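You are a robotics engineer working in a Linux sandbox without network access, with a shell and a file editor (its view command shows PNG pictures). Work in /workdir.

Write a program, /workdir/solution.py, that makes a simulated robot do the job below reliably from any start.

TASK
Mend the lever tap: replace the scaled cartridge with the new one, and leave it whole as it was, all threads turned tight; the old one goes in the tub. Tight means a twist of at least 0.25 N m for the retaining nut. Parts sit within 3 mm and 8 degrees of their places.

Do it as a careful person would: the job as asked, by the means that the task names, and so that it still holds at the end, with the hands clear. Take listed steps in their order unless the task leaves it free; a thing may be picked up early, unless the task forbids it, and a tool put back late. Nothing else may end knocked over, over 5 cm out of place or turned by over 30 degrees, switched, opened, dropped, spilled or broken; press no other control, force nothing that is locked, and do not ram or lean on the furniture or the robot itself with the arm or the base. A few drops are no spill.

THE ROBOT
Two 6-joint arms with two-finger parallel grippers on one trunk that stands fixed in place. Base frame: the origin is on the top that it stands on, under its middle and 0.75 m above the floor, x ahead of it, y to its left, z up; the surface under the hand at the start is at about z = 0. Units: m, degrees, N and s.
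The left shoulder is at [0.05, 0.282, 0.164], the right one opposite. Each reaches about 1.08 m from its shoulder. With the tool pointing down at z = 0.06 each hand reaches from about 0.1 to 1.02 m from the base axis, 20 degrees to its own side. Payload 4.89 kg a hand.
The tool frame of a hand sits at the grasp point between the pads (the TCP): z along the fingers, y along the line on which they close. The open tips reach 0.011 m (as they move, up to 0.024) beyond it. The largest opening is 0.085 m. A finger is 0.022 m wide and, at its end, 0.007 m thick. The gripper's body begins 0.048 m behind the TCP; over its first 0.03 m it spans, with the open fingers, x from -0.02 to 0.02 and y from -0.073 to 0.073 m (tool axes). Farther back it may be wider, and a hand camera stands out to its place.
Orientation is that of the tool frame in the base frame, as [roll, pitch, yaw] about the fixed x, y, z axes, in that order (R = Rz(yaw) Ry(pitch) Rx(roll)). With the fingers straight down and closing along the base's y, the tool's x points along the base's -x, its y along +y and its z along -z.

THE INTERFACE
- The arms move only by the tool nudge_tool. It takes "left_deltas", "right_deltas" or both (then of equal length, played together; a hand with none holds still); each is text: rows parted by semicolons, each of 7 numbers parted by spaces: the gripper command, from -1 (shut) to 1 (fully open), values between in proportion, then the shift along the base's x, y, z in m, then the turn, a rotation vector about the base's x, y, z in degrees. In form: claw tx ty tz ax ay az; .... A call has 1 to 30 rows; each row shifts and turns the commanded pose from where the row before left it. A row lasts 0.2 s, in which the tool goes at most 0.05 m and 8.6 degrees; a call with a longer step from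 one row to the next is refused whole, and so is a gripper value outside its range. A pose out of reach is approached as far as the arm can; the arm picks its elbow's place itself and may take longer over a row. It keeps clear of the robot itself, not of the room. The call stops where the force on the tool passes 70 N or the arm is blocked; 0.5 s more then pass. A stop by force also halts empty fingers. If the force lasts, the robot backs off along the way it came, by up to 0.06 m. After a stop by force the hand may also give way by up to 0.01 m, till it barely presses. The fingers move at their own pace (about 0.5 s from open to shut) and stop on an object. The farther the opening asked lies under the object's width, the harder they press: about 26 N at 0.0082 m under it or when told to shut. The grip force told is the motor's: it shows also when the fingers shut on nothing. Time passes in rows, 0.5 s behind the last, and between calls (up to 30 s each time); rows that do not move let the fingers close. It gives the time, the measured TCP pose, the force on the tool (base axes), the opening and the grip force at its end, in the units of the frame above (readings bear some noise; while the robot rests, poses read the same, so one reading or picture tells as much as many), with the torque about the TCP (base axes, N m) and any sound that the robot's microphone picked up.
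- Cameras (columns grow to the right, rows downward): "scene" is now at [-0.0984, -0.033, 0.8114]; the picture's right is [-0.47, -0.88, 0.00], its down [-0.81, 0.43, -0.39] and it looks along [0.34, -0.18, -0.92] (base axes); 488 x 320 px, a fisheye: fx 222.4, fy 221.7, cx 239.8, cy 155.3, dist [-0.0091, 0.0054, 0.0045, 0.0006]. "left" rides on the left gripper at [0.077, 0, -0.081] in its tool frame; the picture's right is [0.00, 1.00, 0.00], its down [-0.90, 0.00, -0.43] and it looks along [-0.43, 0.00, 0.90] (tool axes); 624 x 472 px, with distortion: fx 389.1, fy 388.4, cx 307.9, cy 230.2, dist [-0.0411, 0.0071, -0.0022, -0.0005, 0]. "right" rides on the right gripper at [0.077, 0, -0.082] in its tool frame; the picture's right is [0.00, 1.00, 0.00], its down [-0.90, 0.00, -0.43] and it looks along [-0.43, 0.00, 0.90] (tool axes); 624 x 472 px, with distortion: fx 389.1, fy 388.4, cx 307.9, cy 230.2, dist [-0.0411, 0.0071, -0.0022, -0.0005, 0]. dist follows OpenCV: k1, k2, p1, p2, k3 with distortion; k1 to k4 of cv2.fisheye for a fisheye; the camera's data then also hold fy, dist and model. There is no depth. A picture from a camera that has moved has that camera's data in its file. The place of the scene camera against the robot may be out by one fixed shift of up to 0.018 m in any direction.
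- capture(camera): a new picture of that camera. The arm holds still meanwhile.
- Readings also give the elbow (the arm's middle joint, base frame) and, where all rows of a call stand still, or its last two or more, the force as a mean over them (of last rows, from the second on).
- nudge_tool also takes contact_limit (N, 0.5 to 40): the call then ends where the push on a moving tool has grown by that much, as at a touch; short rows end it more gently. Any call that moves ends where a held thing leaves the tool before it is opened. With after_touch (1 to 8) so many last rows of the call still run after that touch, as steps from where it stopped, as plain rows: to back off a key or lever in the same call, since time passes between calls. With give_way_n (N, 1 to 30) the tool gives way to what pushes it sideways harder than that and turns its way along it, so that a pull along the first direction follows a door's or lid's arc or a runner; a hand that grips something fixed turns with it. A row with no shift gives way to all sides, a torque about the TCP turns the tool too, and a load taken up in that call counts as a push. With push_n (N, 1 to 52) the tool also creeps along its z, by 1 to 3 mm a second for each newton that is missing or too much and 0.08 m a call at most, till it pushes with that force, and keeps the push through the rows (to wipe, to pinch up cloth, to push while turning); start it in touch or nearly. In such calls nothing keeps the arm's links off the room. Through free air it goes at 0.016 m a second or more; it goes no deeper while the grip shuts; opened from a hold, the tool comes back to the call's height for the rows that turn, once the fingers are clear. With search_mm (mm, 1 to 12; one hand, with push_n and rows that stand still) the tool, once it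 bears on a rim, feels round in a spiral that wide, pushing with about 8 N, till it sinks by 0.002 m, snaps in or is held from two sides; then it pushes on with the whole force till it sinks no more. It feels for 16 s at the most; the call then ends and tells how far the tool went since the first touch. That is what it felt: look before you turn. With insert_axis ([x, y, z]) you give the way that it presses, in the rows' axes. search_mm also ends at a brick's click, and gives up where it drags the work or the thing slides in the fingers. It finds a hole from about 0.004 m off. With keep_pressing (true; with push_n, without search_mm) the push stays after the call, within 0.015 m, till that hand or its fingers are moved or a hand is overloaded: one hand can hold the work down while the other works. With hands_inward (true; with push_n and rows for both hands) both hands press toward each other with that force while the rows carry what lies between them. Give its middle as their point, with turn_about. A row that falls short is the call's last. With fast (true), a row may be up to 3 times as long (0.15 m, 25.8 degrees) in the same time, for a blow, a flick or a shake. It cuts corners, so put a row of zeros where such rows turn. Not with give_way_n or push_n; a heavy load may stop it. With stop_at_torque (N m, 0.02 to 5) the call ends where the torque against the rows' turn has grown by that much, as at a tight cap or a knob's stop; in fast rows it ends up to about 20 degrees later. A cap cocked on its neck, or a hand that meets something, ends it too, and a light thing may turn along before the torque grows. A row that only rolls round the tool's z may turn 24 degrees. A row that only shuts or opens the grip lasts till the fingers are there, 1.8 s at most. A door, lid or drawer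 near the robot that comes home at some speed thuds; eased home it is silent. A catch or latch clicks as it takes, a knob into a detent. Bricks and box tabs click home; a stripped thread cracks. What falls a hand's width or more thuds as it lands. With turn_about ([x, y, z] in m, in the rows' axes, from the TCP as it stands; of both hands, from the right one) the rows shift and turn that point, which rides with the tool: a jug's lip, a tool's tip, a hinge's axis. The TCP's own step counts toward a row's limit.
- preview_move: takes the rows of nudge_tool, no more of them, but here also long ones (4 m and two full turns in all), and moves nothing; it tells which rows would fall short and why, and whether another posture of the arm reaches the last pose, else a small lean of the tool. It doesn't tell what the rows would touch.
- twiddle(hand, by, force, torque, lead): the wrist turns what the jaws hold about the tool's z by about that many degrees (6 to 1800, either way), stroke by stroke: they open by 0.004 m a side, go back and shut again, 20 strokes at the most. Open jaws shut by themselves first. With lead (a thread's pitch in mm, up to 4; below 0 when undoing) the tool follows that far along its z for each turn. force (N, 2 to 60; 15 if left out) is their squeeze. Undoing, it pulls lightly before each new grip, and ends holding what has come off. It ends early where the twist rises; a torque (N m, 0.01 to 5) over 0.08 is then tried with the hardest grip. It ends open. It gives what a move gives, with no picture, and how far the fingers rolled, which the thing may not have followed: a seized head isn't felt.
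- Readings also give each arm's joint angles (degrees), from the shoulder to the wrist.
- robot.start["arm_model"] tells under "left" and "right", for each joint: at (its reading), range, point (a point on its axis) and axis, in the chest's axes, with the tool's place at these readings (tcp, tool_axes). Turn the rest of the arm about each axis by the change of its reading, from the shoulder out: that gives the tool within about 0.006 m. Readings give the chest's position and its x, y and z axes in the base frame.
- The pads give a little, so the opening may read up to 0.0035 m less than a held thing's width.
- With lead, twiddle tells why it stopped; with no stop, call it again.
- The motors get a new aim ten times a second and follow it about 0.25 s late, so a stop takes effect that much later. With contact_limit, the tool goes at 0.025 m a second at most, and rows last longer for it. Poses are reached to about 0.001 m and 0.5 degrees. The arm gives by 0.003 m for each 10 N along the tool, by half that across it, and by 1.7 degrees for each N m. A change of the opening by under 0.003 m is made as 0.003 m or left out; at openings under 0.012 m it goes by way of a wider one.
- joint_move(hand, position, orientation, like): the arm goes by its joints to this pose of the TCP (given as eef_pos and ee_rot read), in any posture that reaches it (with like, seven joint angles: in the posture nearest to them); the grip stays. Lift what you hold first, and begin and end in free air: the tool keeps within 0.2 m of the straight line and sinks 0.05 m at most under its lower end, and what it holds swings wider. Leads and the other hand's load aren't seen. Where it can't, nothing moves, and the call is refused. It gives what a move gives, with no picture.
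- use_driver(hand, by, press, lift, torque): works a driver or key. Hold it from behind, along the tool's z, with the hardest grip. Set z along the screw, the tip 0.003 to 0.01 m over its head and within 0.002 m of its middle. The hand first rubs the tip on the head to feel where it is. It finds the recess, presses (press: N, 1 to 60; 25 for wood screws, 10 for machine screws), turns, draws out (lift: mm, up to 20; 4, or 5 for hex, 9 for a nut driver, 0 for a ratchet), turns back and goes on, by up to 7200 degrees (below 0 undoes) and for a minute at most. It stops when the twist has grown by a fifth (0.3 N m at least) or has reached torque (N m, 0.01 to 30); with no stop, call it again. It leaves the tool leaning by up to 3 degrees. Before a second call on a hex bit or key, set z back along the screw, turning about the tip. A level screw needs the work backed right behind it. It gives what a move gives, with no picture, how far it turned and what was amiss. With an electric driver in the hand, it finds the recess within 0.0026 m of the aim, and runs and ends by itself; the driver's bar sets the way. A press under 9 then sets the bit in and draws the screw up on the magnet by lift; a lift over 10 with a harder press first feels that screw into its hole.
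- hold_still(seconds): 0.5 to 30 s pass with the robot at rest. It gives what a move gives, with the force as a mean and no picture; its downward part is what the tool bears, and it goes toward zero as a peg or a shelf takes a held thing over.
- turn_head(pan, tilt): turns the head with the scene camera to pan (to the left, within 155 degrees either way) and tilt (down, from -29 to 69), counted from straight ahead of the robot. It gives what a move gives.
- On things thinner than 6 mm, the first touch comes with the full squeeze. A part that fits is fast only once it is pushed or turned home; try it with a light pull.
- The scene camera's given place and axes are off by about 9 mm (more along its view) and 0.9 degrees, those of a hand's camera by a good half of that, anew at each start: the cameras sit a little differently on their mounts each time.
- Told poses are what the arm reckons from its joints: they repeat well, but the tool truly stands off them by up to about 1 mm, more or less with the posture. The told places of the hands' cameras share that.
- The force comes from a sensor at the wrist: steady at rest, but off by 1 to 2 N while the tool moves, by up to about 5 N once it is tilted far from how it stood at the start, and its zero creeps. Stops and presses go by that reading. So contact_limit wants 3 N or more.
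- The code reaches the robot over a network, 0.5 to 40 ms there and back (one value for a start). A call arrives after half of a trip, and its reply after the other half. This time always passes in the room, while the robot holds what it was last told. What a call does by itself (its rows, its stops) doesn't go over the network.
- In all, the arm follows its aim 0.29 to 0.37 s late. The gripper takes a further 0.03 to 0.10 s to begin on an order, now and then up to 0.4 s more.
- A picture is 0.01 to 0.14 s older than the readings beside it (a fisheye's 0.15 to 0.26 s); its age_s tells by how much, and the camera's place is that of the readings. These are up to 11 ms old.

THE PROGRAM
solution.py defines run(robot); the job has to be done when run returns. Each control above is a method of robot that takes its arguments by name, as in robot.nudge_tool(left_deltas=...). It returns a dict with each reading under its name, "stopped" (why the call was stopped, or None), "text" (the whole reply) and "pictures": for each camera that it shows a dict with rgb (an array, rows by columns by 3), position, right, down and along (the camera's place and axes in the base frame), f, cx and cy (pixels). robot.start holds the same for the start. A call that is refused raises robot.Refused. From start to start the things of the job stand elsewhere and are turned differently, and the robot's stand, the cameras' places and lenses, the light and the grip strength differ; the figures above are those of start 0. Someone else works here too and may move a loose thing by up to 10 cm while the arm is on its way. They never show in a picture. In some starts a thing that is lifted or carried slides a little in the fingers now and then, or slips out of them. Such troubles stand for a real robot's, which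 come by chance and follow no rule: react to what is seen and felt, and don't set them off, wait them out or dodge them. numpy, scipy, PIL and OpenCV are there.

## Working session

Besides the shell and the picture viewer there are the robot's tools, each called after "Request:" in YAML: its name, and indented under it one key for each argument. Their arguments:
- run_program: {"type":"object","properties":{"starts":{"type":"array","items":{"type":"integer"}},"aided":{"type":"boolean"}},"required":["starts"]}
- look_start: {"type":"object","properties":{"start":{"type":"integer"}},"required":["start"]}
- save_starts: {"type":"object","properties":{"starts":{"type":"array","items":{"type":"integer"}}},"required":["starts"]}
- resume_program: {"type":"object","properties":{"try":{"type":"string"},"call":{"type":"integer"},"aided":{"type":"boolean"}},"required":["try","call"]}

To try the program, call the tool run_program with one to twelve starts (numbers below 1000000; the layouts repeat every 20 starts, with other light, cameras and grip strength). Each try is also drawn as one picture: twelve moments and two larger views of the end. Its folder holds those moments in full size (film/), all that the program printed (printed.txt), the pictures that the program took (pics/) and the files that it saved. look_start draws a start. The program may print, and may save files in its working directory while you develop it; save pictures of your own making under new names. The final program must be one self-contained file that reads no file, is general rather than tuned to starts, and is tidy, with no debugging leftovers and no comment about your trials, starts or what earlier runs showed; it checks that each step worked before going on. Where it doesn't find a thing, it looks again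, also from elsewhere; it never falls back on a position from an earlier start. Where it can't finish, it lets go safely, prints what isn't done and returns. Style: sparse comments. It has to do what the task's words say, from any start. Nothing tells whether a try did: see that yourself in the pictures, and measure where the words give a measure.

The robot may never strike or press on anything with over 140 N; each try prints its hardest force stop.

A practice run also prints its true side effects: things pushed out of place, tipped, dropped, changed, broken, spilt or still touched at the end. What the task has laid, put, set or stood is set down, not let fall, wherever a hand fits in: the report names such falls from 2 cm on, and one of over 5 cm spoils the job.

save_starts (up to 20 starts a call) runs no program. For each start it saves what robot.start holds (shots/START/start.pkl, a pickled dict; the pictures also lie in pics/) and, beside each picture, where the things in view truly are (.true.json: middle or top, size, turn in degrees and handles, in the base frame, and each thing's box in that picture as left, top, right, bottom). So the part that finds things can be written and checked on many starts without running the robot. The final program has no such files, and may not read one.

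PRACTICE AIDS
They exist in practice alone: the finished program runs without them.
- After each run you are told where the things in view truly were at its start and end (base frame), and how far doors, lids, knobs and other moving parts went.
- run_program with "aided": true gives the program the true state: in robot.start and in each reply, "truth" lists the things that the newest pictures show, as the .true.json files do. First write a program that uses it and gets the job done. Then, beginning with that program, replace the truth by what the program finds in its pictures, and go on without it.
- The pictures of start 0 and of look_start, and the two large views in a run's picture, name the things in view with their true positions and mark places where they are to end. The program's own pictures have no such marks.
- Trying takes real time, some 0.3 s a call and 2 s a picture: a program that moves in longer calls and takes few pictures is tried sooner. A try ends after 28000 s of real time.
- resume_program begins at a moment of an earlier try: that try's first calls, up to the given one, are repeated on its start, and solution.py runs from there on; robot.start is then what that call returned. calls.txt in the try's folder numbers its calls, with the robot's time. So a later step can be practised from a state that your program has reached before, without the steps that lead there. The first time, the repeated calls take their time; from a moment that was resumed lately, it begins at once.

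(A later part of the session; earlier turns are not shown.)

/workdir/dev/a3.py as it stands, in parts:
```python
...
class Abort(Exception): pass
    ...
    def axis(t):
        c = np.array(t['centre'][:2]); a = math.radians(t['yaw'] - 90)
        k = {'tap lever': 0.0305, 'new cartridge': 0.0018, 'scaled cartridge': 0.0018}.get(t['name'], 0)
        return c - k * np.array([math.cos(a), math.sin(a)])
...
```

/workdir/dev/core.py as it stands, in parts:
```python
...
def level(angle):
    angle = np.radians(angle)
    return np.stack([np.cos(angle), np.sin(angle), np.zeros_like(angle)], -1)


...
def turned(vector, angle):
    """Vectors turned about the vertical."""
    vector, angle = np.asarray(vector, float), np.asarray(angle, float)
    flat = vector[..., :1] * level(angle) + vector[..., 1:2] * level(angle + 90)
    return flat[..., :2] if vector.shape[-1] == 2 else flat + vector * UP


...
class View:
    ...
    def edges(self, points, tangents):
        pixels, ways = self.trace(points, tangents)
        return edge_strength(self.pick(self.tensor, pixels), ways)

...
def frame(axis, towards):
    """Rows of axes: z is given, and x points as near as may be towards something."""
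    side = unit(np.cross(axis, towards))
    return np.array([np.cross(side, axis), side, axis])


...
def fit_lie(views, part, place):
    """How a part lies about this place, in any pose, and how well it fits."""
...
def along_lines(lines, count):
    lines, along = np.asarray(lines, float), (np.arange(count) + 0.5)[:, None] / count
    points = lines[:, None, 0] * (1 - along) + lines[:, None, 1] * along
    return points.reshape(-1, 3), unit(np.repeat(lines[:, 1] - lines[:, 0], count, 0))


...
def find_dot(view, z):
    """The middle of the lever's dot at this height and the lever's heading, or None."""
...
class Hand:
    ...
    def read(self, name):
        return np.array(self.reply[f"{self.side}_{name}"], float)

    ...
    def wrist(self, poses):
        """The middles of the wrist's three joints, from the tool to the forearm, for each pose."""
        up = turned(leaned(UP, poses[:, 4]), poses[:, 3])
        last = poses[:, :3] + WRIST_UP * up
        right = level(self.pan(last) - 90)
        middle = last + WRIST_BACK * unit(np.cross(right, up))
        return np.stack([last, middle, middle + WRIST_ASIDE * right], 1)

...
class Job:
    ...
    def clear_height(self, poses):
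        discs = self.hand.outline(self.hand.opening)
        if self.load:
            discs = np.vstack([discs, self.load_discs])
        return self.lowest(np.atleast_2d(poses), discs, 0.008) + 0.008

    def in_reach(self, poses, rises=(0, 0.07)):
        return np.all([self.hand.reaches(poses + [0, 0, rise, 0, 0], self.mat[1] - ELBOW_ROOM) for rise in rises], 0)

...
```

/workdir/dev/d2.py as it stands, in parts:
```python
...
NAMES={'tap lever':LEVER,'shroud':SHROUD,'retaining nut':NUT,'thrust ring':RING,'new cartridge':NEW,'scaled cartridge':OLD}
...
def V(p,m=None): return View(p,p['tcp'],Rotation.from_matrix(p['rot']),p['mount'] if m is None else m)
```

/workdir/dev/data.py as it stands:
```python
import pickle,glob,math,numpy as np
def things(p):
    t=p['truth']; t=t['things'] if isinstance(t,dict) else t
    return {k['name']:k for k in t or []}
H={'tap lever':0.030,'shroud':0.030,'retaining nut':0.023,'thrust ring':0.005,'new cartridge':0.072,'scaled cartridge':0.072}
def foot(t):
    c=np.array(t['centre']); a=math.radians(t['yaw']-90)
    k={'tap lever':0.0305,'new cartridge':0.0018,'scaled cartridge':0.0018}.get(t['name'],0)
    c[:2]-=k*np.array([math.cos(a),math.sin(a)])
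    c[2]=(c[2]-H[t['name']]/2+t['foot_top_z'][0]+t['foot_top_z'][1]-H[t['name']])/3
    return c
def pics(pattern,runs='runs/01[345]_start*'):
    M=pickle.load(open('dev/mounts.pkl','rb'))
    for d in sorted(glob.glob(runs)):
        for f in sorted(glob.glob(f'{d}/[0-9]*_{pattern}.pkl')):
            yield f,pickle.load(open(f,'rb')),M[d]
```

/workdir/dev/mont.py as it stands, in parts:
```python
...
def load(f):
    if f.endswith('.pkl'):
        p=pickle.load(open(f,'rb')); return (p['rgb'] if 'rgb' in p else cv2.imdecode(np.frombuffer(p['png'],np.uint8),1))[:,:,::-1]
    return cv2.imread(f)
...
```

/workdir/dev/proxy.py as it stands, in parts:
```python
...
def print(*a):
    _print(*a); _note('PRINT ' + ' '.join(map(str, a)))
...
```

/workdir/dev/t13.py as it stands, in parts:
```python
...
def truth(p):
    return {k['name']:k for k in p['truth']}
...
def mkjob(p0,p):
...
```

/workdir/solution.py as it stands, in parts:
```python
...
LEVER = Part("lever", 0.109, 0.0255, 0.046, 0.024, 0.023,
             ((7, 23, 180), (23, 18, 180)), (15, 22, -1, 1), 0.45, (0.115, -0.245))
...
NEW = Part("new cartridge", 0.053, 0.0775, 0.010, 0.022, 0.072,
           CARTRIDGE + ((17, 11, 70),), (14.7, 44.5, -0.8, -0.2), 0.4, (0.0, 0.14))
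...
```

```bash
cd /workdir && sed -n 325,340p runs/021_start165/log.txt | cut -c1-330; ls runs/021_start165 | head -100 | tail -45; cat dev/d2.py; cat dev/mont.py; sed -n 45,90p runs/021_start162/log.txt | cut -c1-260
```

```text
  #61 sight_lie<retrieve<locate<put_on newcar tap=[259.8 119.    0.4] new(309 263 f-5 y-53 T90) ring(364 196 f5 y0) nut(364 271 f5 y221) shr(374 -5 f5 y1) lev(347 -94 f5 y0) tap(236 120 f5 y0) tub(220 -45 f5 y0)
287 r t=407.2 roll<travel<sight_lie<retrieve<locate<put_on newcar p=309.1 261.4 124.6 y=0.4 l=0 F=0.3 -0.2 0.3 Tz=0.01 g=85.1 ey=-203  
  #62 sight_lie<retrieve<locate<put_on newcar tap=[259.8 119.    0.4] new(309 263 f-5 y-53 T90) ring(364 196 f5 y0) nut(364 271 f5 y221) shr(374 -5 f5 y1) lev(347 -94 f5 y0) tap(236 120 f5 y0) tub(220 -45 f5 y0)
289 r t=408.7 roll<travel<sight_lie<retrieve<locate<put_on newcar p=309.1 261.3 124.4 y=-89.7 l=0 F=0.2 -0.2 -0.2 Tz=0.01 g=85.1 ey=-203  
  #63 sight_lie<retrieve<locate<put_on newcar tap=[259.8 119.    0.4] new(309 263 f-5 y-53 T90) ring(364 196 f5 y0) nut(364 271 f5 y221) shr(374 -5 f5 y1) lev(347 -94 f5 y0) tap(236 120 f5 y0) tub(220 -45 f5 y0)
    fit_lie new cartridge at [310. 261.   0.] -> [309.5 262.6  21.9] tilt 90 way 127 handle [0. 0. 0.] fit 0.58 skin [1, 1, 1] cpu 1.3
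    match new cartridge [328.3 233.9   4.2] fit 0.12
    plan_turn [291.  287.3  32.3 -53.8  25. ] width 0.01 end lean -50 end tilt -0
291 r t=412.2 follow<travel<turn_up<retrieve<locate<put_on newcar p=291.5 288.0 102.1 y=-56.1 l=25 F=-0.1 -1.1 0.3 Tz=0.05 g=85.1 ey=-120  
292 r t=413.4 stay<spread<turn_up<retrieve<locate<put_on newcar p=291.5 288.1 102.7 y=-56.1 l=25 F=-0.4 -1.6 0.5 Tz=0.09 g=19.2 ey=-120  
293 r t=414.2 follow<turn_up<retrieve<locate<put_on newcar p=290.5 286.8 102.6 y=-56.1 l=25 F=-0.2 -1.5 0.3 Tz=0.07 g=19.2 ey=-121  
294 r t=419.2 rise<feel_down<turn_up<retrieve<locate<put_on newcar p=290.9 287.1 45.5 y=-56.1 l=25 F=-0.3 -1.3 0.7 Tz=0.08 g=19.5 ey=-109 STOP stopped in row 22 (right hand): the forc 
PRINT Trying again: the fingers met something on the way to the new cartridge
295 r t=420.2 stay<spread<free_hand<recover newcar p=290.9 287.1 45.5 y=-56.1 l=25 F=-0.4 -1.0 0.2 Tz=0.07 g=31.7 ey=-109  
296 r t=421.2 rise<free_hand<recover newcar p=290.8 287.0 75.9 y=-56.1 l=25 F=-0.6 -1.5 -0.3 Tz=0.09 g=31.7 ey=-116  
297 r t=422.5 stay<spread<overview<survey<recover newcar p=290.7 286.8 75.5 y=-56.1 l=25 F=-0.6 -1.4 -0.1 Tz=0.08 g=85.1 ey=-115  
056_sight_on_tap_newcar.pkl
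057_sight_lie_newcar.pkl
058_sight_lie_newcar.pkl
059_sight_lie_newcar.pkl
060_overview_newcar.pkl
061_sight_lie_newcar.pkl
062_sight_lie_newcar.pkl
063_sight_lie_newcar.pkl
064_overview_newcar.pkl
065_sight_on_tap_newcar.pkl
066_sight_on_tap_newcar.pkl
067_sight_lie_newcar.pkl
068_sight_lie_newcar.pkl
069_sight_lie_newcar.pkl
070_overview_newcar.pkl
071_sight_lie_newcar.pkl
072_sight_lie_newcar.pkl
073_sight_lie_newcar.pkl
074_overview_newcar.pkl
075_sight_on_tap_newcar.pkl
076_sight_on_tap_newcar.pkl
077_sight_lie_newcar.pkl
078_sight_lie_newcar.pkl
079_sight_lie_newcar.pkl
080_overview_newcar.pkl
081_sight_lie_newcar.pkl
082_sight_lie_newcar.pkl
083_sight_lie_newcar.pkl
084_overview_newcar.pkl
085_sight_on_tap_newcar.pkl
086_sight_on_tap_newcar.pkl
087_sight_lie_newcar.pkl
088_sight_lie_newcar.pkl
089_sight_lie_newcar.pkl
090_overview_newcar.pkl
091_sight_lie_newcar.pkl
092_sight_lie_newcar.pkl
093_sight_lie_newcar.pkl
094_overview_newcar.pkl
095_sight_on_tap_newcar.pkl
096_sight_on_tap_newcar.pkl
097_sight_lie_newcar.pkl
098_sight_lie_newcar.pkl
099_sight_lie_newcar.pkl
100_overview_newcar.pkl
import sys,glob,pickle,math; sys.path.insert(0,'/workdir/dev')
from core import *
from data import things,foot
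np.set_printoptions(precision=2,suppress=True,linewidth=220)
NAMES={'tap lever':LEVER,'shroud':SHROUD,'retaining nut':NUT,'thrust ring':RING,'new cartridge':NEW,'scaled cartridge':OLD}
def load(f):
    p=pickle.load(open(f,'rb'))
    if 'png' in p: p['rgb']=cv2.imdecode(np.frombuffer(p['png'],np.uint8),1)
    return p
def V(p,m=None): return View(p,p['tcp'],Rotation.from_matrix(p['rot']),p['mount'] if m is None else m)
import sys,pickle,cv2,numpy as np
def load(f):
    if f.endswith('.pkl'):
        p=pickle.load(open(f,'rb')); return (p['rgb'] if 'rgb' in p else cv2.imdecode(np.frombuffer(p['png'],np.uint8),1))[:,:,::-1]
    return cv2.imread(f)
import argparse
a=argparse.ArgumentParser(); a.add_argument('files',nargs='+'); a.add_argument('-c',type=int,default=3); a.add_argument('-s',type=float,default=1); a.add_argument('-o',default='/workdir/v/a.png'); a.add_argument('--crop',type=int,nargs=4); a.add_argument('--noflip',action='store_true'); a.add_argument('-g',type=float,default=1.0)
a=a.parse_args()
ims=[]
for f in a.files:
    i=load(f)
    if a.crop: i=i[a.crop[1]:a.crop[3],a.crop[0]:a.crop[2]]
    if not a.noflip: i=i[::-1,::-1]
    i=np.ascontiguousarray(i)
    if a.g!=1: i=(255*(i/255.)**a.g).astype(np.uint8)
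    i=cv2.resize(i,None,fx=a.s,fy=a.s,interpolation=cv2.INTER_CUBIC if a.s>1 else cv2.INTER_AREA)
    cv2.putText(i,'/'.join(f.split('/')[-2:])[-34:],(2,12),0,0.42,(0,255,255),1)
    ims.append(i)
h=max(i.shape[0] for i in ims); w=max(i.shape[1] for i in ims)
ims=[cv2.copyMakeBorder(i,0,h-i.shape[0],0,w-i.shape[1],0) for i in ims]
while len(ims)%a.c: ims.append(ims[0]*0)
cv2.imwrite(a.o,np.vstack([np.hstack(ims[k:k+a.c]) for k in range(0,len(ims),a.c)]))
  #15 sight_on_tap<locate<take_off levlev tap=[260.2  19.9  -0.4] new(216 147 f5 y186) shr(260 20 f79 y0) lev(229 20 f109 y0) tap(236 20 f5 y0) tub(220 -145 f5 y0)
    match lever [260.   19.8 109.1] fit 0.68
42 r t=52.1 roll<travel<fetch<take_off levlev p=260.1 20.6 179.6 y=-1.4 l=0 F=-0.2 0.2 -0.7 Tz=0.01 g=64.0 ey=-408  
43 r t=53.2 stay<spread<fetch<take_off levlev p=260.1 20.6 179.6 y=-1.4 l=0 F=-0.1 0.2 -1.1 Tz=0.02 g=54.1 ey=-408  
44 r t=54.1 follow<fetch<take_off levlev p=259.9 19.6 179.7 y=-0.9 l=0 F=0.1 0.3 -0.7 Tz=0.01 g=54.1 ey=-408  
45 r t=56.8 rise<feel_down<fetch<take_off levlev p=260.3 19.5 134.5 y=-0.9 l=0 F=0.3 -0.3 -0.2 Tz=0.02 g=54.1 ey=-390  
46 r t=58.4 stay<spread<close_on<fetch<take_off levlev p=260.3 19.5 134.5 y=-0.9 l=0 F=0.1 -0.2 -0.2 Tz=0.02 g=50.7 ey=-390  
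47 r t=59.5 stay<spread<close_on<fetch<take_off levlev p=260.3 19.8 134.8 y=-0.9 l=0 F=0.5 0.2 0.2 Tz=0.01 g=45.5 ey=-390  
48 r t=62.0 rise<fetch<take_off levlev p=260.2 20.0 140.6 y=-0.9 l=0 F=-0.1 0.0 -2.2 Tz=-0.01 g=45.5 ey=-392  ['heard: pop']
49 r t=63.5 rise<fetch<take_off levlev p=259.6 19.6 178.5 y=-0.9 l=0 F=0.0 0.0 -0.7 Tz=-0.02 g=36.9 ey=-408 STOP stopped in row 4 (right hand): the held  
PRINT Trying again: stopped in row 4 (right hand): the held thing left the tool; the commanded pose is now the measured one
50 r t=64.6 stay<spread<free_hand<recover levlev p=259.6 19.6 178.5 y=-0.9 l=0 F=0.0 -0.1 -0.7 Tz=-0.02 g=48.9 ey=-408  
51 r t=65.7 rise<free_hand<recover levlev p=259.6 19.8 208.6 y=-0.9 l=0 F=0.4 -0.3 -0.8 Tz=0.01 g=48.9 ey=-418  
52 r t=67.0 stay<spread<overview<survey<recover levlev p=259.6 19.8 208.5 y=-0.9 l=0 F=-0.2 -0.3 -0.7 Tz=0.01 g=84.8 ey=-418  
53 r t=68.5 follow<travel<overview<survey<recover levlev p=285.2 19.5 330.7 y=0.7 l=15 F=-0.3 -0.1 -0.1 Tz=-0.02 g=84.8 ey=-404  
  #16 overview<survey<recover levlev tap=[260.1  19.9  -0.5] new(216 147 f5 y186) shr(260 20 f79 y0) lev(176 60 f5 y243) old(258 20 f53 y0) tap(235 20 f5 y0) tub(220 -145 f5 y0)
55 r t=69.7 stay<spread<sight_on_tap<locate<take_off levlev p=285.2 19.4 330.5 y=0.6 l=15 F=0.1 -0.1 -0.2 Tz=-0.03 g=64.0 ey=-403  
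56 r t=72.6 follow<travel<sight_on_tap<locate<take_off levlev p=259.8 19.2 209.3 y=79.5 l=0 F=0.1 0.1 0.1 Tz=0.02 g=64.0 ey=-418  
  #17 sight_on_tap<locate<take_off levlev tap=[260.1  19.9  -0.6] new(216 147 f5 y186) shr(260 20 f79 y0) lev(176 60 f5 y243) old(258 20 f53 y0) tap(235 20 f5 y0) tub(220 -145 f5 y0)
58 r t=74.2 roll<travel<sight_on_tap<locate<take_off levlev p=259.7 19.3 209.2 y=-0.8 l=0 F=-0.2 -0.2 0.1 Tz=0.01 g=64.0 ey=-419  
  #18 sight_on_tap<locate<take_off levlev tap=[260.1  19.9  -0.6] new(216 147 f5 y186) shr(260 20 f79 y0) lev(176 60 f5 y243) old(258 20 f53 y0) tap(235 20 f5 y0) tub(220 -145 f5 y0)
    match lever [257.2  17.5 106.7] fit 0.29
60 r t=75.4 stay<spread<sight_lie<retrieve<locate<take_off levlev p=259.8 19.2 209.1 y=-0.8 l=0 F=0.0 -0.1 -0.1 Tz=0.03 g=84.8 ey=-418  
61 r t=78.7 follow<travel<sight_lie<retrieve<locate<take_off levlev p=259.8 21.1 234.1 y=89.3 l=0 F=-0.1 0.4 -0.4 Tz=0.01 g=84.8 ey=-424  
  #19 sight_lie<retrieve<locate<take_off levlev tap=[260.1  19.9  -0.6] new(216 147 f5 y186) shr(260 20 f79 y0) lev(176 60 f5 y243) old(258 20 f53 y0) tap(235 20 f5 y0) tub(220 -145 f5 y0)
63 r t=80.3 roll<travel<sight_lie<retrieve<locate<take_off levlev p=259.8 21.0 234.0 y=-0.6 l=0 F=-0.1 -0.1 -0.5 Tz=0.01 g=84.8 ey=-424  
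  #20 sight_lie<retrieve<locate<take_off levlev tap=[260.1  19.9  -0.6] new(216 147 f5 y186) shr(260 20 f79 y0) lev(176 60 f5 y243) old(258 20 f53 y0) tap(235 20 f5 y0) tub(220 -145 f5 y0)
65 r t=81.9 roll<travel<sight_lie<retrieve<locate<take_off levlev p=260.0 21.0 233.9 y=-90.5 l=0 F=0.3 -0.1 -0.5 Tz=-0.01 g=84.8 ey=-424  
  #21 sight_lie<retrieve<locate<take_off levlev tap=[260.1  19.9  -0.6] new(216 147 f5 y186) shr(260 20 f79 y0) lev(176 60 f5 y243) old(258 20 f53 y0) tap(235 20 f5 y0) tub(220 -145 f5 y0)
    fit_lie lever at [260.  20. 109.] -> [243.9  20.3 146.3] tilt 12 way 130 handle [ 0.9  -0.39  0.19] fit 0.33 skin [1, 1, 1] cpu 1.4
67 r t=86.7 follow<travel<overview<suspects<locate<take_off levlev p=284.4 19.4 329.9 y=0.6 l=15 F=0.1 0.1 -0.5 Tz=0.03 g=84.8 ey=-403  
  #22 overview<suspects<locate<take_off levlev tap=[260.1  19.9  -0.6] new(216 147 f5 y186) shr(260 20 f79 y0) lev(176 60 f5 y243) old(258 20 f53 y0) tap(235 20 f5 y0) tub(220 -145 f5 y0)
    suspects lever [[190.0, 88.0], [84.0, 300.0], [84.0, 260.0], [394.0, 186.0], [84.0, 218.0]]
69 r t=90.2 follow<travel<sight_lie<retrieve<locate<take_off levlev p=190.6 88.4 124.8 y=89.4 l=0 F=0.3 -0.3 -0.1 Tz=0.04 g=84.8 ey=-347  
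  #23 sight_lie<retrieve<locate<take_off levlev tap=[260.1  19.9  -0.6] new(216 147 f5 y186) shr(260 20 f79 y0) lev(176 60 f5 y243) old(258 20 f53 y0) tap(235 20 f5 y0) tub(220 -145 f5 y0)
71 r t=91.7 roll<travel<sight_lie<retrieve<locate<take_off levlev p=191.1 88.2 124.5 y=-0.5 l=0 F=0.3 -0.1 -0.3 Tz=0.02 g=84.8 ey=-347  
  #24 sight_lie<retrieve<locate<take_off levlev tap=[260.1  19.9  -0.6] new(216 147 f5 y186) shr(260 20 f79 y0) lev(176 60 f5 y243) old(258 20 f53 y0) tap(235 20 f5 y0) tub(220 -145 f5 y0)
73 r t=93.3 roll<travel<sight_lie<retrieve<locate<take_off levlev p=191.2 88.3 124.4 y=-90.2 l=0 F=0.0 0.2 -0.1 Tz=0.04 g=84.8 ey=-346  
  #25 sight_lie<retrieve<locate<take_off levlev tap=[260.1  19.9  -0.6] new(216 147 f5 y186) shr(260 20 f79 y0) lev(176 60 f5 y243) old(258 20 f53 y0) tap(235 20 f5 y0) tub(220 -145 f5 y0)
    fit_lie lever at [190.  88.   0.] -> [184.3  67.4  17. ] tilt 82 way -29 handle [-0.18 -0.58 -0.79] fit 0.42 skin [1, 1, 1] cpu 1.2
    match lever [176.1  72.7   4.8] fit 0.17
PRINT Trying again: the fingers do not fit round the lever
75 r t=95.8 rise<free_hand<recover levlev p=191.0 88.5 154.9 y=-90.1 l=0 F=0.0 0.2 -0.7 Tz=0.01 g=84.8 ey=-361  
76 r t=99.1 follow<travel<overview<survey<recover levlev p=285.5 19.6 330.3 y=0.1 l=15 F=0.2 0.3 -0.3 Tz=0.02 g=84.8 ey=-403  
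  #26 overview<survey<recover levlev tap=[260.1  19.9  -0.6] new(216 147 f5 y186) shr(260 20 f79 y0) lev(176 60 f5 y243) old(258 20 f53 y0) tap(235 20 f5 y0) tub(220 -145 f5 y0)
78 r t=100.3 stay<spread<sight_on_tap<locate<take_off levlev p=286.1 19.7 330.1 y=0.0 l=15 F=-0.1 0.3 -0.4 Tz=0.03 g=64.0 ey=-402  
```

```bash
cd /workdir && python dev/mont.py runs/021_start165/06[0-3]* runs/021_start162/02[2-5]* -c 4 -s 0.75
```

```text
(no output)
```

View /workdir/v/a.png

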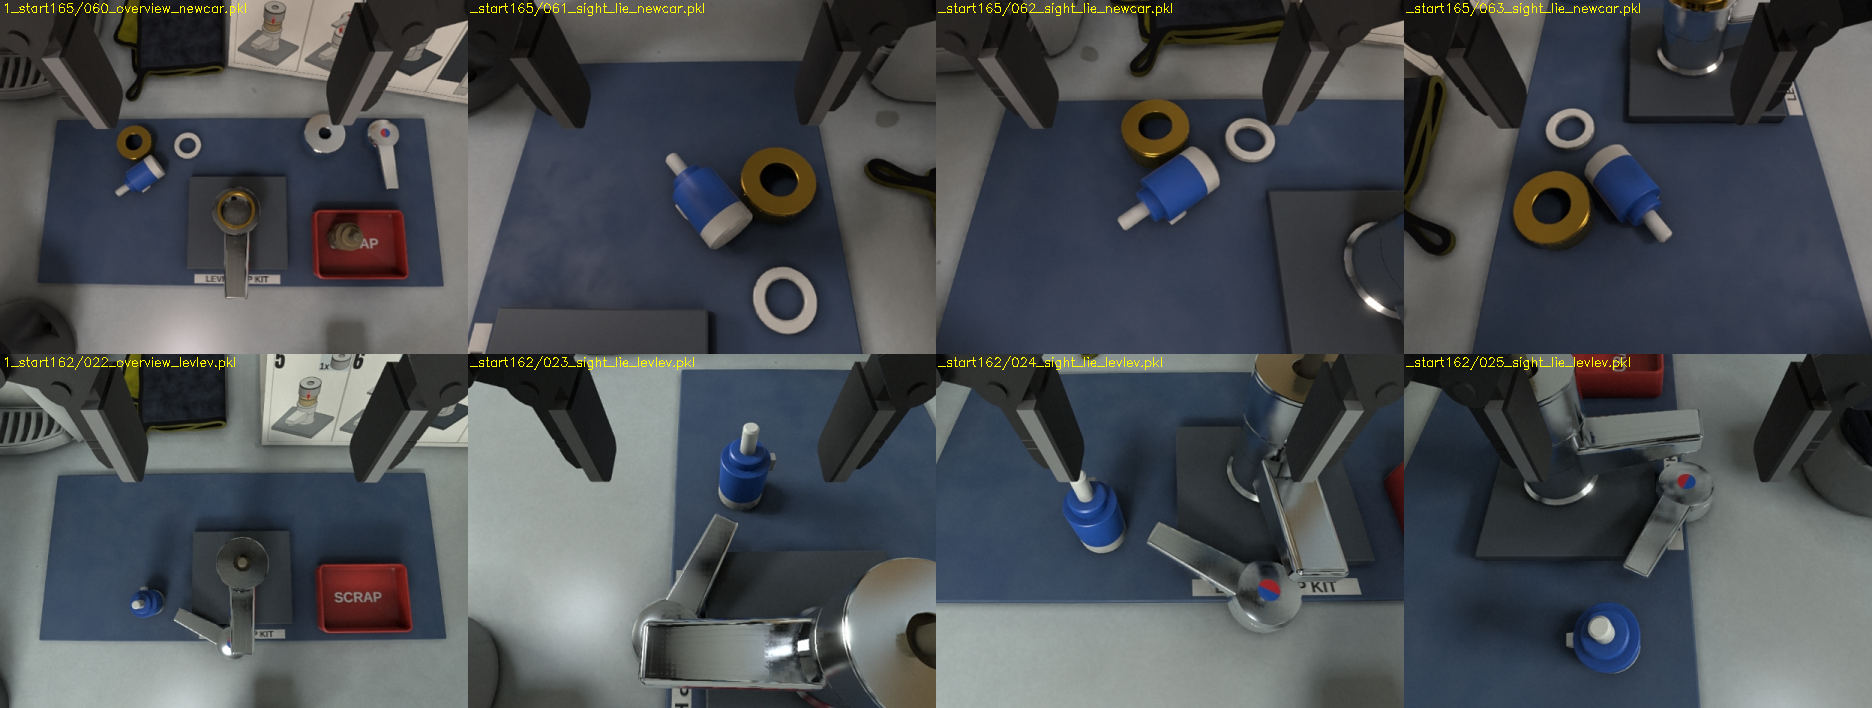

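```bash
cd /workdir && cat dev/landings.py; python dev/landings.py 'runs/02[01]_start*' | cut -c1-170 | grep -i "lev" ; grep -l "left the tool\|left the fingers\|slid in" runs/0*/printed.txt | wc -l; grep -H "left the tool\|left the fingers\|slid in" runs/0*/printed.txt | cut -c1-120
```

```text
import glob,re,sys
short={'levlev':'lev','shrshr':'shr','retnut':'nut','thrrin':'ring','newcar':'new','scacar':'old'}
for f in sorted(glob.glob(sys.argv[1]+'/log.txt')):
    L=open(f).read().split('\n'); tap=None
    for i,l in enumerate(L):
        if l.startswith('PRINT Trying again') and ('practice drop' in l or 'left the tool' in l or 'left the fingers' in l):
            prev=next(x for x in L[i::-1] if re.match(r'\d+ r',x)); w=prev.split(); part=short[w[4]]
            p=np=[float(x) for x in re.search(r'p=(\S+) (\S+) (\S+)',prev).groups()]
            nx=next((x for x in L[i:] if x.startswith('  #')),'')
            m=re.search(r' '+part+r'\((\S+) (\S+) (.*?)\)',nx); t=re.search(r' tap\((\S+) (\S+)',nx)
            tx,ty=(int(t[1])+25,int(t[2])) if t else (0,0)
            print(f[-16:-8],'real' if 'left the' in l else 'mine',part,w[3][-28:],f'hand({p[0]-tx:.0f} {p[1]-ty:.0f} {p[2]:.0f})', nx.split()[0], f'-> ({int(m[1])-tx} {int(m[2])-ty} {m[3]})' if m else 'unseen')
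start144 mine lev rise<fetch<take_off hand(-1 -1 178) #16 -> (-40 -2 f57 y9 T57)
start145 mine lev avel<carry<put_down<take_off hand(114 -67 58) #16 -> (80 -59 f5 y-1)
start145 mine lev w<travel<carry<insert<put_on hand(57 -34 164) #123 -> (68 -54 f5 y-3)
start146 mine lev avel<carry<put_down<take_off hand(30 -18 178) #16 -> (-124 -37 f-3 y131 T178)
start148 mine lev avel<carry<put_down<take_off hand(84 -50 151) #16 -> (113 -68 f5 y109)
start149 mine lev rise<fetch<take_off hand(0 0 179) #16 -> (-33 0 f83 y-1 T26)
start151 mine lev avel<carry<put_down<take_off hand(106 -62 90) #16 -> (71 -57 f5 y1)
start152 mine lev avel<carry<put_down<take_off hand(85 -50 151) #16 -> (119 -68 f-4 y-17 T176)
start152 mine lev rise<fetch<put_on hand(114 -215 58) #118 -> (87 -215 f5 y0)
start158 mine lev w<travel<carry<insert<put_on hand(57 -36 165) #113 -> (66 -52 f5 y-4)
start160 mine lev w<travel<carry<insert<put_on hand(93 -55 120) #91 -> (85 -68 f5 y0)
start162 real lev rise<fetch<take_off hand(-0 -0 178) #16 -> (-84 40 f5 y243)
start164 mine lev avel<carry<put_down<take_off hand(115 -69 59) #16 -> (70 -58 f5 y0)
start164 mine lev w<travel<carry<insert<put_on hand(114 -157 57) #98 -> (86 -219 f5 y3)
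11
runs/017_start100/printed.txt:Trying again: stopped in row 3 (right hand): the held thing left the tool; the commanded p
runs/017_start100/printed.txt:Trying again: stopped in row 3 (right hand): the held thing left the tool; the commanded p
runs/017_start100/printed.txt:Trying again: stopped in row 3 (right hand): the held thing left the tool; the commanded p
runs/017_start117/printed.txt:Trying again: stopped in row 3 (right hand): the held thing left the tool; the commanded p
runs/017_start117/printed.txt:Trying again: stopped in row 3 (right hand): the held thing left the tool; the commanded p
runs/017_start117/printed.txt:Trying again: stopped in row 2 (right hand): the held thing left the tool; the commanded p
runs/018_start120/printed.txt:Trying again: the shroud has slid in the fingers
runs/018_start125/printed.txt:Trying again: stopped in row 5 (right hand): the held thing left the tool; the commanded p
runs/018_start125/printed.txt:Trying again: the shroud has slid in the fingers
runs/019_start122/printed.txt:Trying again: stopped in row 3 (right hand): the held thing left the tool; the commanded p
runs/019_start132/printed.txt:Trying again: stopped in row 7 (right hand): the held thing left the tool; the commanded p
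runs/019_start132/printed.txt:Trying again: stopped in row 5 (right hand): the held thing left the tool; the commanded p
runs/019_start133/printed.txt:Trying again: the new cartridge has slid in the fingers
runs/019_start138/printed.txt:Trying again: stopped in row 5 (right hand): the held thing left the tool; the commanded p
runs/020_start143/printed.txt:Trying again: stopped in row 5 (right hand): the held thing left the tool; the commanded p
runs/020_start145/printed.txt:Trying again: stopped in row 16 (right hand): the held thing left the tool; the commanded 
runs/021_start162/printed.txt:Trying again: stopped in row 4 (right hand): the held thing left the tool; the commanded p
```

```bash
cd /workdir && cat > dev/t16.py <<'EOF'
from t13 import *
d='/workdir/runs/021_start159/'
p0=load(glob.glob(d+'010_*')[0]); p=load(glob.glob(d+'067_*')[0])
j,v0=mkjob(p0,p)
t=truth(load(glob.glob(d+'064_*')[0]))
for name,pt in NAMES.items():
    if name in t and pt is not NEW:
        k=t[name]; j.feet[pt]=np.r_[k['centre'][:2],k['foot_top_z'][0]]
print(j.tap,j.mat,{k.name:v for k,v in j.feet.items()})
j.hand.opening=0.085
start=np.array([0.199,0.152,0.125,-90,0]); goal=np.array([0.194,0.1506,0.0999,88.2,-50])
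path=np.linspace(start,goal,30)
for q,n in zip(path,j.clear_height(path)): print(q,round(n,3), j.hand.wrist(q[None])[0].round(2).tolist())
print(j.in_reach(path[-1:],(0,)))
EOF
cd dev && python t16.py
```

```text
[ 0.21  0.02 -0.24] [ 0.24  0.02 -0.36] {'lever': array([ 0.29, -0.2 ,  0.01]), 'shroud': array([ 0.32, -0.11,  0.01]), 'retaining nut': array([0.32, 0.17, 0.01]), 'thrust ring': array([0.32, 0.09, 0.01]), 'scaled cartridge': array([ 0.18, -0.12,  0.01])}
[  0.2    0.15   0.12 -90.     0.  ] 0.024 [[0.2, 0.15, 0.37], [0.15, 0.06, 0.37], [0.27, 0.0, 0.37]]
[  0.2    0.15   0.12 -83.86  -1.72] 0.024 [[0.2, 0.14, 0.37], [0.15, 0.06, 0.36], [0.27, -0.01, 0.36]]
[  0.2    0.15   0.12 -77.71  -3.45] 0.025 [[0.2, 0.14, 0.36], [0.16, 0.05, 0.36], [0.27, -0.01, 0.36]]
[  0.2    0.15   0.12 -71.57  -5.17] 0.025 [[0.21, 0.13, 0.36], [0.16, 0.04, 0.36], [0.28, -0.02, 0.36]]
[  0.2    0.15   0.12 -65.42  -6.9 ] 0.025 [[0.21, 0.13, 0.36], [0.16, 0.04, 0.35], [0.28, -0.03, 0.35]]
[  0.2    0.15   0.12 -59.28  -8.62] 0.026 [[0.22, 0.12, 0.36], [0.17, 0.03, 0.35], [0.28, -0.03, 0.35]]
[  0.2    0.15   0.12 -53.13 -10.34] 0.026 [[0.22, 0.12, 0.36], [0.17, 0.03, 0.35], [0.29, -0.04, 0.35]]
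[  0.2    0.15   0.12 -46.99 -12.07] 0.026 [[0.23, 0.11, 0.36], [0.18, 0.03, 0.35], [0.29, -0.04, 0.35]]
[  0.2    0.15   0.12 -40.84 -13.79] 0.027 [[0.24, 0.11, 0.35], [0.19, 0.03, 0.35], [0.3, -0.04, 0.35]]
[  0.2    0.15   0.12 -34.7  -15.52] 0.027 [[0.25, 0.11, 0.35], [0.2, 0.03, 0.35], [0.31, -0.04, 0.35]]
[  0.2    0.15   0.12 -28.55 -17.24] 0.027 [[0.26, 0.12, 0.35], [0.2, 0.03, 0.35], [0.32, -0.04, 0.35]]
[  0.2    0.15   0.12 -22.41 -18.97] 0.027 [[0.27, 0.12, 0.34], [0.21, 0.04, 0.35], [0.32, -0.04, 0.35]]
[  0.2    0.15   0.11 -16.26 -20.69] 0.028 [[0.28, 0.13, 0.34], [0.22, 0.05, 0.35], [0.33, -0.03, 0.35]]
[  0.2    0.15   0.11 -10.12 -22.41] 0.028 [[0.29, 0.14, 0.34], [0.23, 0.05, 0.35], [0.34, -0.02, 0.35]]
[  0.2    0.15   0.11  -3.97 -24.14] 0.028 [[0.3, 0.14, 0.33], [0.24, 0.06, 0.36], [0.35, -0.01, 0.36]]
[  0.2    0.15   0.11   2.17 -25.86] 0.028 [[0.3, 0.16, 0.33], [0.25, 0.08, 0.36], [0.36, -0.0, 0.36]]
[  0.2    0.15   0.11   8.32 -27.59] 0.028 [[0.31, 0.17, 0.33], [0.25, 0.09, 0.36], [0.36, 0.01, 0.36]]
[  0.2    0.15   0.11  14.46 -29.31] 0.028 [[0.31, 0.18, 0.32], [0.26, 0.1, 0.36], [0.37, 0.03, 0.36]]
[  0.2    0.15   0.11  20.61 -31.03] 0.029 [[0.31, 0.2, 0.32], [0.26, 0.12, 0.36], [0.37, 0.05, 0.36]]
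[  0.2    0.15   0.11  26.75 -32.76] 0.029 [[0.31, 0.21, 0.31], [0.26, 0.14, 0.36], [0.38, 0.06, 0.36]]
[  0.2    0.15   0.11  32.9  -34.48] 0.029 [[0.31, 0.23, 0.31], [0.27, 0.15, 0.36], [0.38, 0.08, 0.36]]
[  0.2    0.15   0.11  39.04 -36.21] 0.029 [[0.31, 0.24, 0.3], [0.26, 0.17, 0.36], [0.38, 0.1, 0.36]]
[  0.2    0.15   0.11  45.19 -37.93] 0.029 [[0.3, 0.26, 0.3], [0.26, 0.19, 0.36], [0.38, 0.12, 0.36]]
[  0.2    0.15   0.11  51.33 -39.66] 0.029 [[0.29, 0.27, 0.29], [0.25, 0.2, 0.35], [0.37, 0.14, 0.35]]
[  0.19   0.15   0.1   57.48 -41.38] 0.029 [[0.28, 0.29, 0.29], [0.25, 0.22, 0.35], [0.36, 0.16, 0.35]]
[  0.19   0.15   0.1   63.62 -43.1 ] 0.029 [[0.27, 0.3, 0.28], [0.24, 0.23, 0.35], [0.36, 0.17, 0.35]]
[  0.19   0.15   0.1   69.77 -44.83] 0.816 [[0.25, 0.31, 0.27], [0.22, 0.25, 0.34], [0.34, 0.19, 0.34]]
[  0.19   0.15   0.1   75.91 -46.55] 0.029 [[0.24, 0.32, 0.27], [0.21, 0.26, 0.34], [0.33, 0.2, 0.34]]
[  0.19   0.15   0.1   82.06 -48.28] 0.029 [[0.22, 0.33, 0.26], [0.19, 0.27, 0.34], [0.32, 0.22, 0.34]]
[  0.19   0.15   0.1   88.2  -50.  ] 0.029 [[0.2, 0.34, 0.26], [0.18, 0.27, 0.33], [0.3, 0.23, 0.33]]
[ True]
```

```bash
cd /workdir/dev && cat > t17.py <<'EOF'
from t13 import *
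import re,time,os
def handle_fit(views, middle, axis):
    ways, axes = np.arange(0, 360, 1.5), frame(axis, (1, 2, 3))
    points, tangents = (turned(each, ways[:, None]) @ axes for each in along_lines(np.divide(HANDLE, 1000), 10))
    fits = sum(view.edges(middle - axis * LEVER.height / 2 + points, tangents).mean(1) for view in views)/len(views)
    ok=(middle+ (level(ways)@axes)*0.08)[:,2]>-0.01
    return (fits*ok).max()
seen=set()
for d in sorted(glob.glob('/workdir/runs/02[01]_start*')):
    L=open(d+'/log.txt').read().split('\n'); nums=[]
    for l in L:
        if l.startswith('  #'):
            w=l.split()
            nums = nums+[int(w[0][1:])] if w[1].startswith('sight_lie') else []
            last=l
        if l.startswith('    fit_lie lever'):
            place=np.array([float(x) for x in re.search(r'at \[(.*?)\]',l)[1].split()])/1000
            m=re.search(r' lev\((.*?)\)',last); key=(d,tuple(np.round(place*100)),m and m[1][-6:])
            fs=[glob.glob(f'{d}/{n:03d}_*.pkl')[0] for n in nums[-3:]]; nums=[]
            if key in seen: continue
            seen.add(key)
            views=[V(load(f)) for f in fs]
            lie,fit=fit_lie(views,LEVER,place)
            dots=[find_dot(v,0.028) for v in views]
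            s=f"{d[-12:]} {fs[-1].split('/')[-1][:3]} at {np.round(place*1000)} -> {np.round(lie.middle*1000)} T{math.degrees(math.acos(lie.axis[2])):.0f} fit {fit:.2f} h {handle_fit(views,lie.middle,lie.axis):.2f} true {m and m[1]} dots {[None if x is None else np.round(x[0][:2]*1000).tolist() for x in dots]}"
            print(s.replace('. ',' ').replace('.0,',',').replace('.0]',']'))
            dd=[x for x in dots if x]
            if dd and np.linalg.norm(dd[0][0][:2]-lie.middle[:2])>0.015:
                lie,fit=fit_lie(views,LEVER,dd[0][0]*[1,1,0])
                print(f"      by dot -> {np.round(lie.middle*1000)} T{math.degrees(math.acos(lie.axis[2])):.0f} fit {fit:.2f} h {handle_fit(views,lie.middle,lie.axis):.2f}")
EOF
time python t17.py
```

```text
020_start144 023 at [243 -54   0.] -> [218 -68  20.] T76 fit 0.27 h 0.22 true 110 -229 f-9 y-68 T175 dots [None, None, None]
020_start144 026 at [260  20 109.] -> [255  24 121.] T22 fit 0.28 h 0.22 true 110 -229 f-9 y-68 T175 dots [None, None, None]
020_start145 022 at [366  61   0.] -> [373  61  15.] T3 fit 0.50 h 0.41 true 341 61 f5 y-1 dots [[372, 60], [371, 61], [371, 61]]
020_start145 028 at [376  55   0.] -> [382  53  16.] T16 fit 0.60 h 0.34 true 350 49 f5 y10 dots [[380, 54], [380, 54], [380, 54]]
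020_start145 031 at [377 -94   0.] -> [369 -96  15.] T6 fit 0.52 h 0.34 true 338 -97 f5 y4 dots [[369, -96], [368, -96], [368, -95]]
020_start145 034 at [377 -94   0.] -> [376 -94  14.] T9 fit 0.53 h 0.27 true 344 -94 f5 y0 dots [[375, -94], [375, -94], [375, -94]]
020_start145 037 at [377 -94   0.] -> [375 -94  15.] T6 fit 0.52 h 0.30 true 343 -96 f5 y5 dots [[374, -94], [373, -94], [373, -94]]
020_start145 129 at [352  67   0.] -> [360  64  16.] T2 fit 0.49 h 0.62 true 329 66 f5 y-3 dots [[360, 64], [360, 64], [360, 65]]
020_start145 136 at [362  55   0.] -> [369  57  17.] T15 fit 0.57 h 0.35 true 338 47 f5 y18 dots [[367, 56], [367, 56], [367, 57]]
020_start146 025 at [210  20 109.] -> [186  13 128.] T91 fit 0.32 h 0.18 true 86 -17 f-3 y131 T178 dots [None, None, None]
020_start146 034 at [ 166 -126    0.] -> [ 186 -106   45.] T125 fit 0.32 h 0.15 true 86 -17 f-3 y131 T178 dots [None, None, None]
020_start146 045 at [ 370 -160    0.] -> [ 375 -156   24.] T93 fit 0.32 h 0.08 true 86 -17 f-3 y131 T178 dots [None, None, None]
020_start146 049 at [370 -38   0.] -> [374 -60  23.] T91 fit 0.31 h 0.05 true 86 -17 f-3 y131 T178 dots [None, None, None]
020_start146 063 at [370 -48   0.] -> [374 -71  21.] T92 fit 0.32 h 0.06 true 86 -17 f-3 y131 T178 dots [None, None, None]
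020_start148 022 at [366 -28   0.] -> [364 -20  17.] T4 fit 0.49 h 0.36 true 373 -48 f5 y109 dots [[363, -20], [363, -20], [363, -20]]
020_start148 025 at [ 375 -196    0.] -> [ 375 -197   16.] T8 fit 0.50 h 0.29 true 344 -195 f5 y-3 dots [[374, -196], [374, -196], [374, -196]]
020_start149 037 at [ 420 -204    0.] -> [ 424 -196   25.] T91 fit 0.35 h 0.22 true 227 19 f76 y1 T32 dots [None, None, None]
020_start149 041 at [420 -84   0.] -> [ 424 -112   32.] T93 fit 0.32 h 0.13 true 227 19 f76 y1 T32 dots [None, None, None]
020_start149 044 at [188  14   0.] -> [177  43  28.] T96 fit 0.36 h 0.14 true 173 15 f65 y13 T7 dots [None, None, None]
020_start149 047 at [402 -48   0.] -> [423 -34  19.] T88 fit 0.32 h 0.11 true 173 15 f65 y13 T7 dots [None, None, None]
020_start149 050 at [260  20 109.] -> [250  18 136.] T156 fit 0.28 h 0.20 true 173 15 f65 y13 T7 dots [None, None, None]
020_start149 057 at [200 -12   0.] -> [178   1  21.] T99 fit 0.33 h 0.14 true 173 15 f65 y13 T7 dots [None, None, None]
020_start149 060 at [ 420 -204    0.] -> [ 424 -229   21.] T93 fit 0.34 h 0.17 true 173 15 f65 y13 T7 dots [None, None, None]
020_start149 064 at [420 -84   0.] -> [425 -98  40.] T93 fit 0.32 h 0.17 true 173 15 f65 y13 T7 dots [None, None, None]
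020_start149 070 at [186  22   0.] -> [173  37  18.] T88 fit 0.38 h 0.36 true 173 15 f65 y13 T7 dots [None, None, None]
020_start151 022 at [309 -84   0.] -> [303 -89  48.] T90 fit 0.38 h 0.26 true 331 -87 f5 y1 dots [[361, -86], [361, -86], [361, -86]]
      by dot -> [362. -86.  18.] T11 fit 0.44 h 0.30
020_start151 025 at [353 -86   0.] -> [363 -87  14.] T8 fit 0.46 h 0.32 true 331 -87 f5 y1 dots [[362, -87], [361, -86], [361, -86]]
020_start152 022 at [354 -40   0.] -> [350 -39  16.] T174 fit 0.62 h 0.50 true 379 -48 f-4 y-17 T176 dots [None, None, None]
020_start152 025 at [186 225   0.] -> [187 227  19.] T2 fit 0.53 h 0.18 true 156 225 f-3 y182 T178 dots [None, None, None]
020_start152 032 at [144 220   0.] -> [130 223  47.] T91 fit 0.39 h 0.19 true 156 226 f5 y0 dots [[186, 226], [186, 226], [186, 226]]
      by dot -> [186. 226.  16.] T2 fit 0.46 h 0.42
020_start152 035 at [184 222   0.] -> [188 226  14.] T8 fit 0.49 h 0.21 true 156 226 f5 y0 dots [[187, 226], [187, 226], [187, 226]]
020_start152 038 at [ 376 -195    0.] -> [ 373 -196   14.] T7 fit 0.49 h 0.30 true 342 -194 f5 y-2 dots [[373, -195], [372, -195], [372, -195]]
020_start152 124 at [ 372 -190    0.] -> [ 379 -195   15.] T8 fit 0.49 h 0.22 true 348 -194 f5 y0 dots [[378, -194], [378, -194], [378, -194]]
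021_start158 118 at [260  20 109.] -> [260   6 140.] T105 fit 0.33 h 0.27 true 327 -32 f5 y-4 dots [[356, -35], [356, -34], [357, -35]]
      by dot -> [356. -34.  14.] T170 fit 0.51 h 0.34
021_start158 122 at [347 -32   0.] -> [357 -36  16.] T6 fit 0.49 h 0.65 true 327 -32 f5 y-4 dots [[357, -35], [357, -35], [357, -35]]
021_start158 126 at [ 315 -195    0.] -> [ 312 -196   17.] T7 fit 0.52 h 0.30 true 343 -198 f5 y174 dots [[312, -196], [312, -196], [312, -196]]
021_start160 096 at [260  20 109.] -> [257  16 121.] T24 fit 0.32 h 0.13 true 346 -48 f5 y0 dots [[376, -46], [375, -47], [375, -46]]
      by dot -> [375. -48.  16.] T11 fit 0.51 h 0.38
021_start160 100 at [369 -45   0.] -> [377 -47  16.] T2 fit 0.47 h 0.46 true 346 -48 f5 y0 dots [[376, -47], [376, -47], [376, -47]]
021_start162 021 at [260  20 109.] -> [243  20 145.] T8 fit 0.33 h 0.11 true 176 60 f5 y243 dots [None, None, [162, 34]]
      by dot -> [175.  61.  22.] T78 fit 0.43 h 0.26
021_start162 025 at [190  88   0.] -> [184  68  17.] T82 fit 0.42 h 0.21 true 176 60 f5 y243 dots [None, [162, 33], [162, 34]]
      by dot -> [162.  33.  16.] T11 fit 0.43 h 0.38
021_start164 021 at [260  20 109.] -> [232  13 129.] T89 fit 0.29 h 0.19 true 330 -38 f5 y0 dots [[360, -38], [359, -38], [360, -38]]
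      by dot -> [359. -39.  16.] T12 fit 0.50 h 0.35
021_start164 025 at [351 -39   0.] -> [361 -38  16.] T0 fit 0.47 h 0.51 true 330 -38 f5 y0 dots [[361, -38], [361, -38], [361, -38]]
021_start164 029 at [ 315 -195    0.] -> [ 310 -195   15.] T6 fit 0.50 h 0.26 true 341 -194 f5 y180 dots [[310, -194], [310, -194], [310, -194]]
021_start164 103 at [261  20 109.] -> [247  19 134.] T168 fit 0.30 h 0.24 true 347 -199 f5 y3 dots [None, [375, -197], [375, -196]]
      by dot -> [ 377. -197.   13.] T4 fit 0.43 h 0.40
021_start164 107 at [ 369 -195    0.] -> [ 379 -199   13.] T10 fit 0.50 h 0.19 true 347 -199 f5 y3 dots [[377, -198], [377, -198], [377, -198]]
real	1m8.625s
user	1m7.481s
sys	0m1.328s
```

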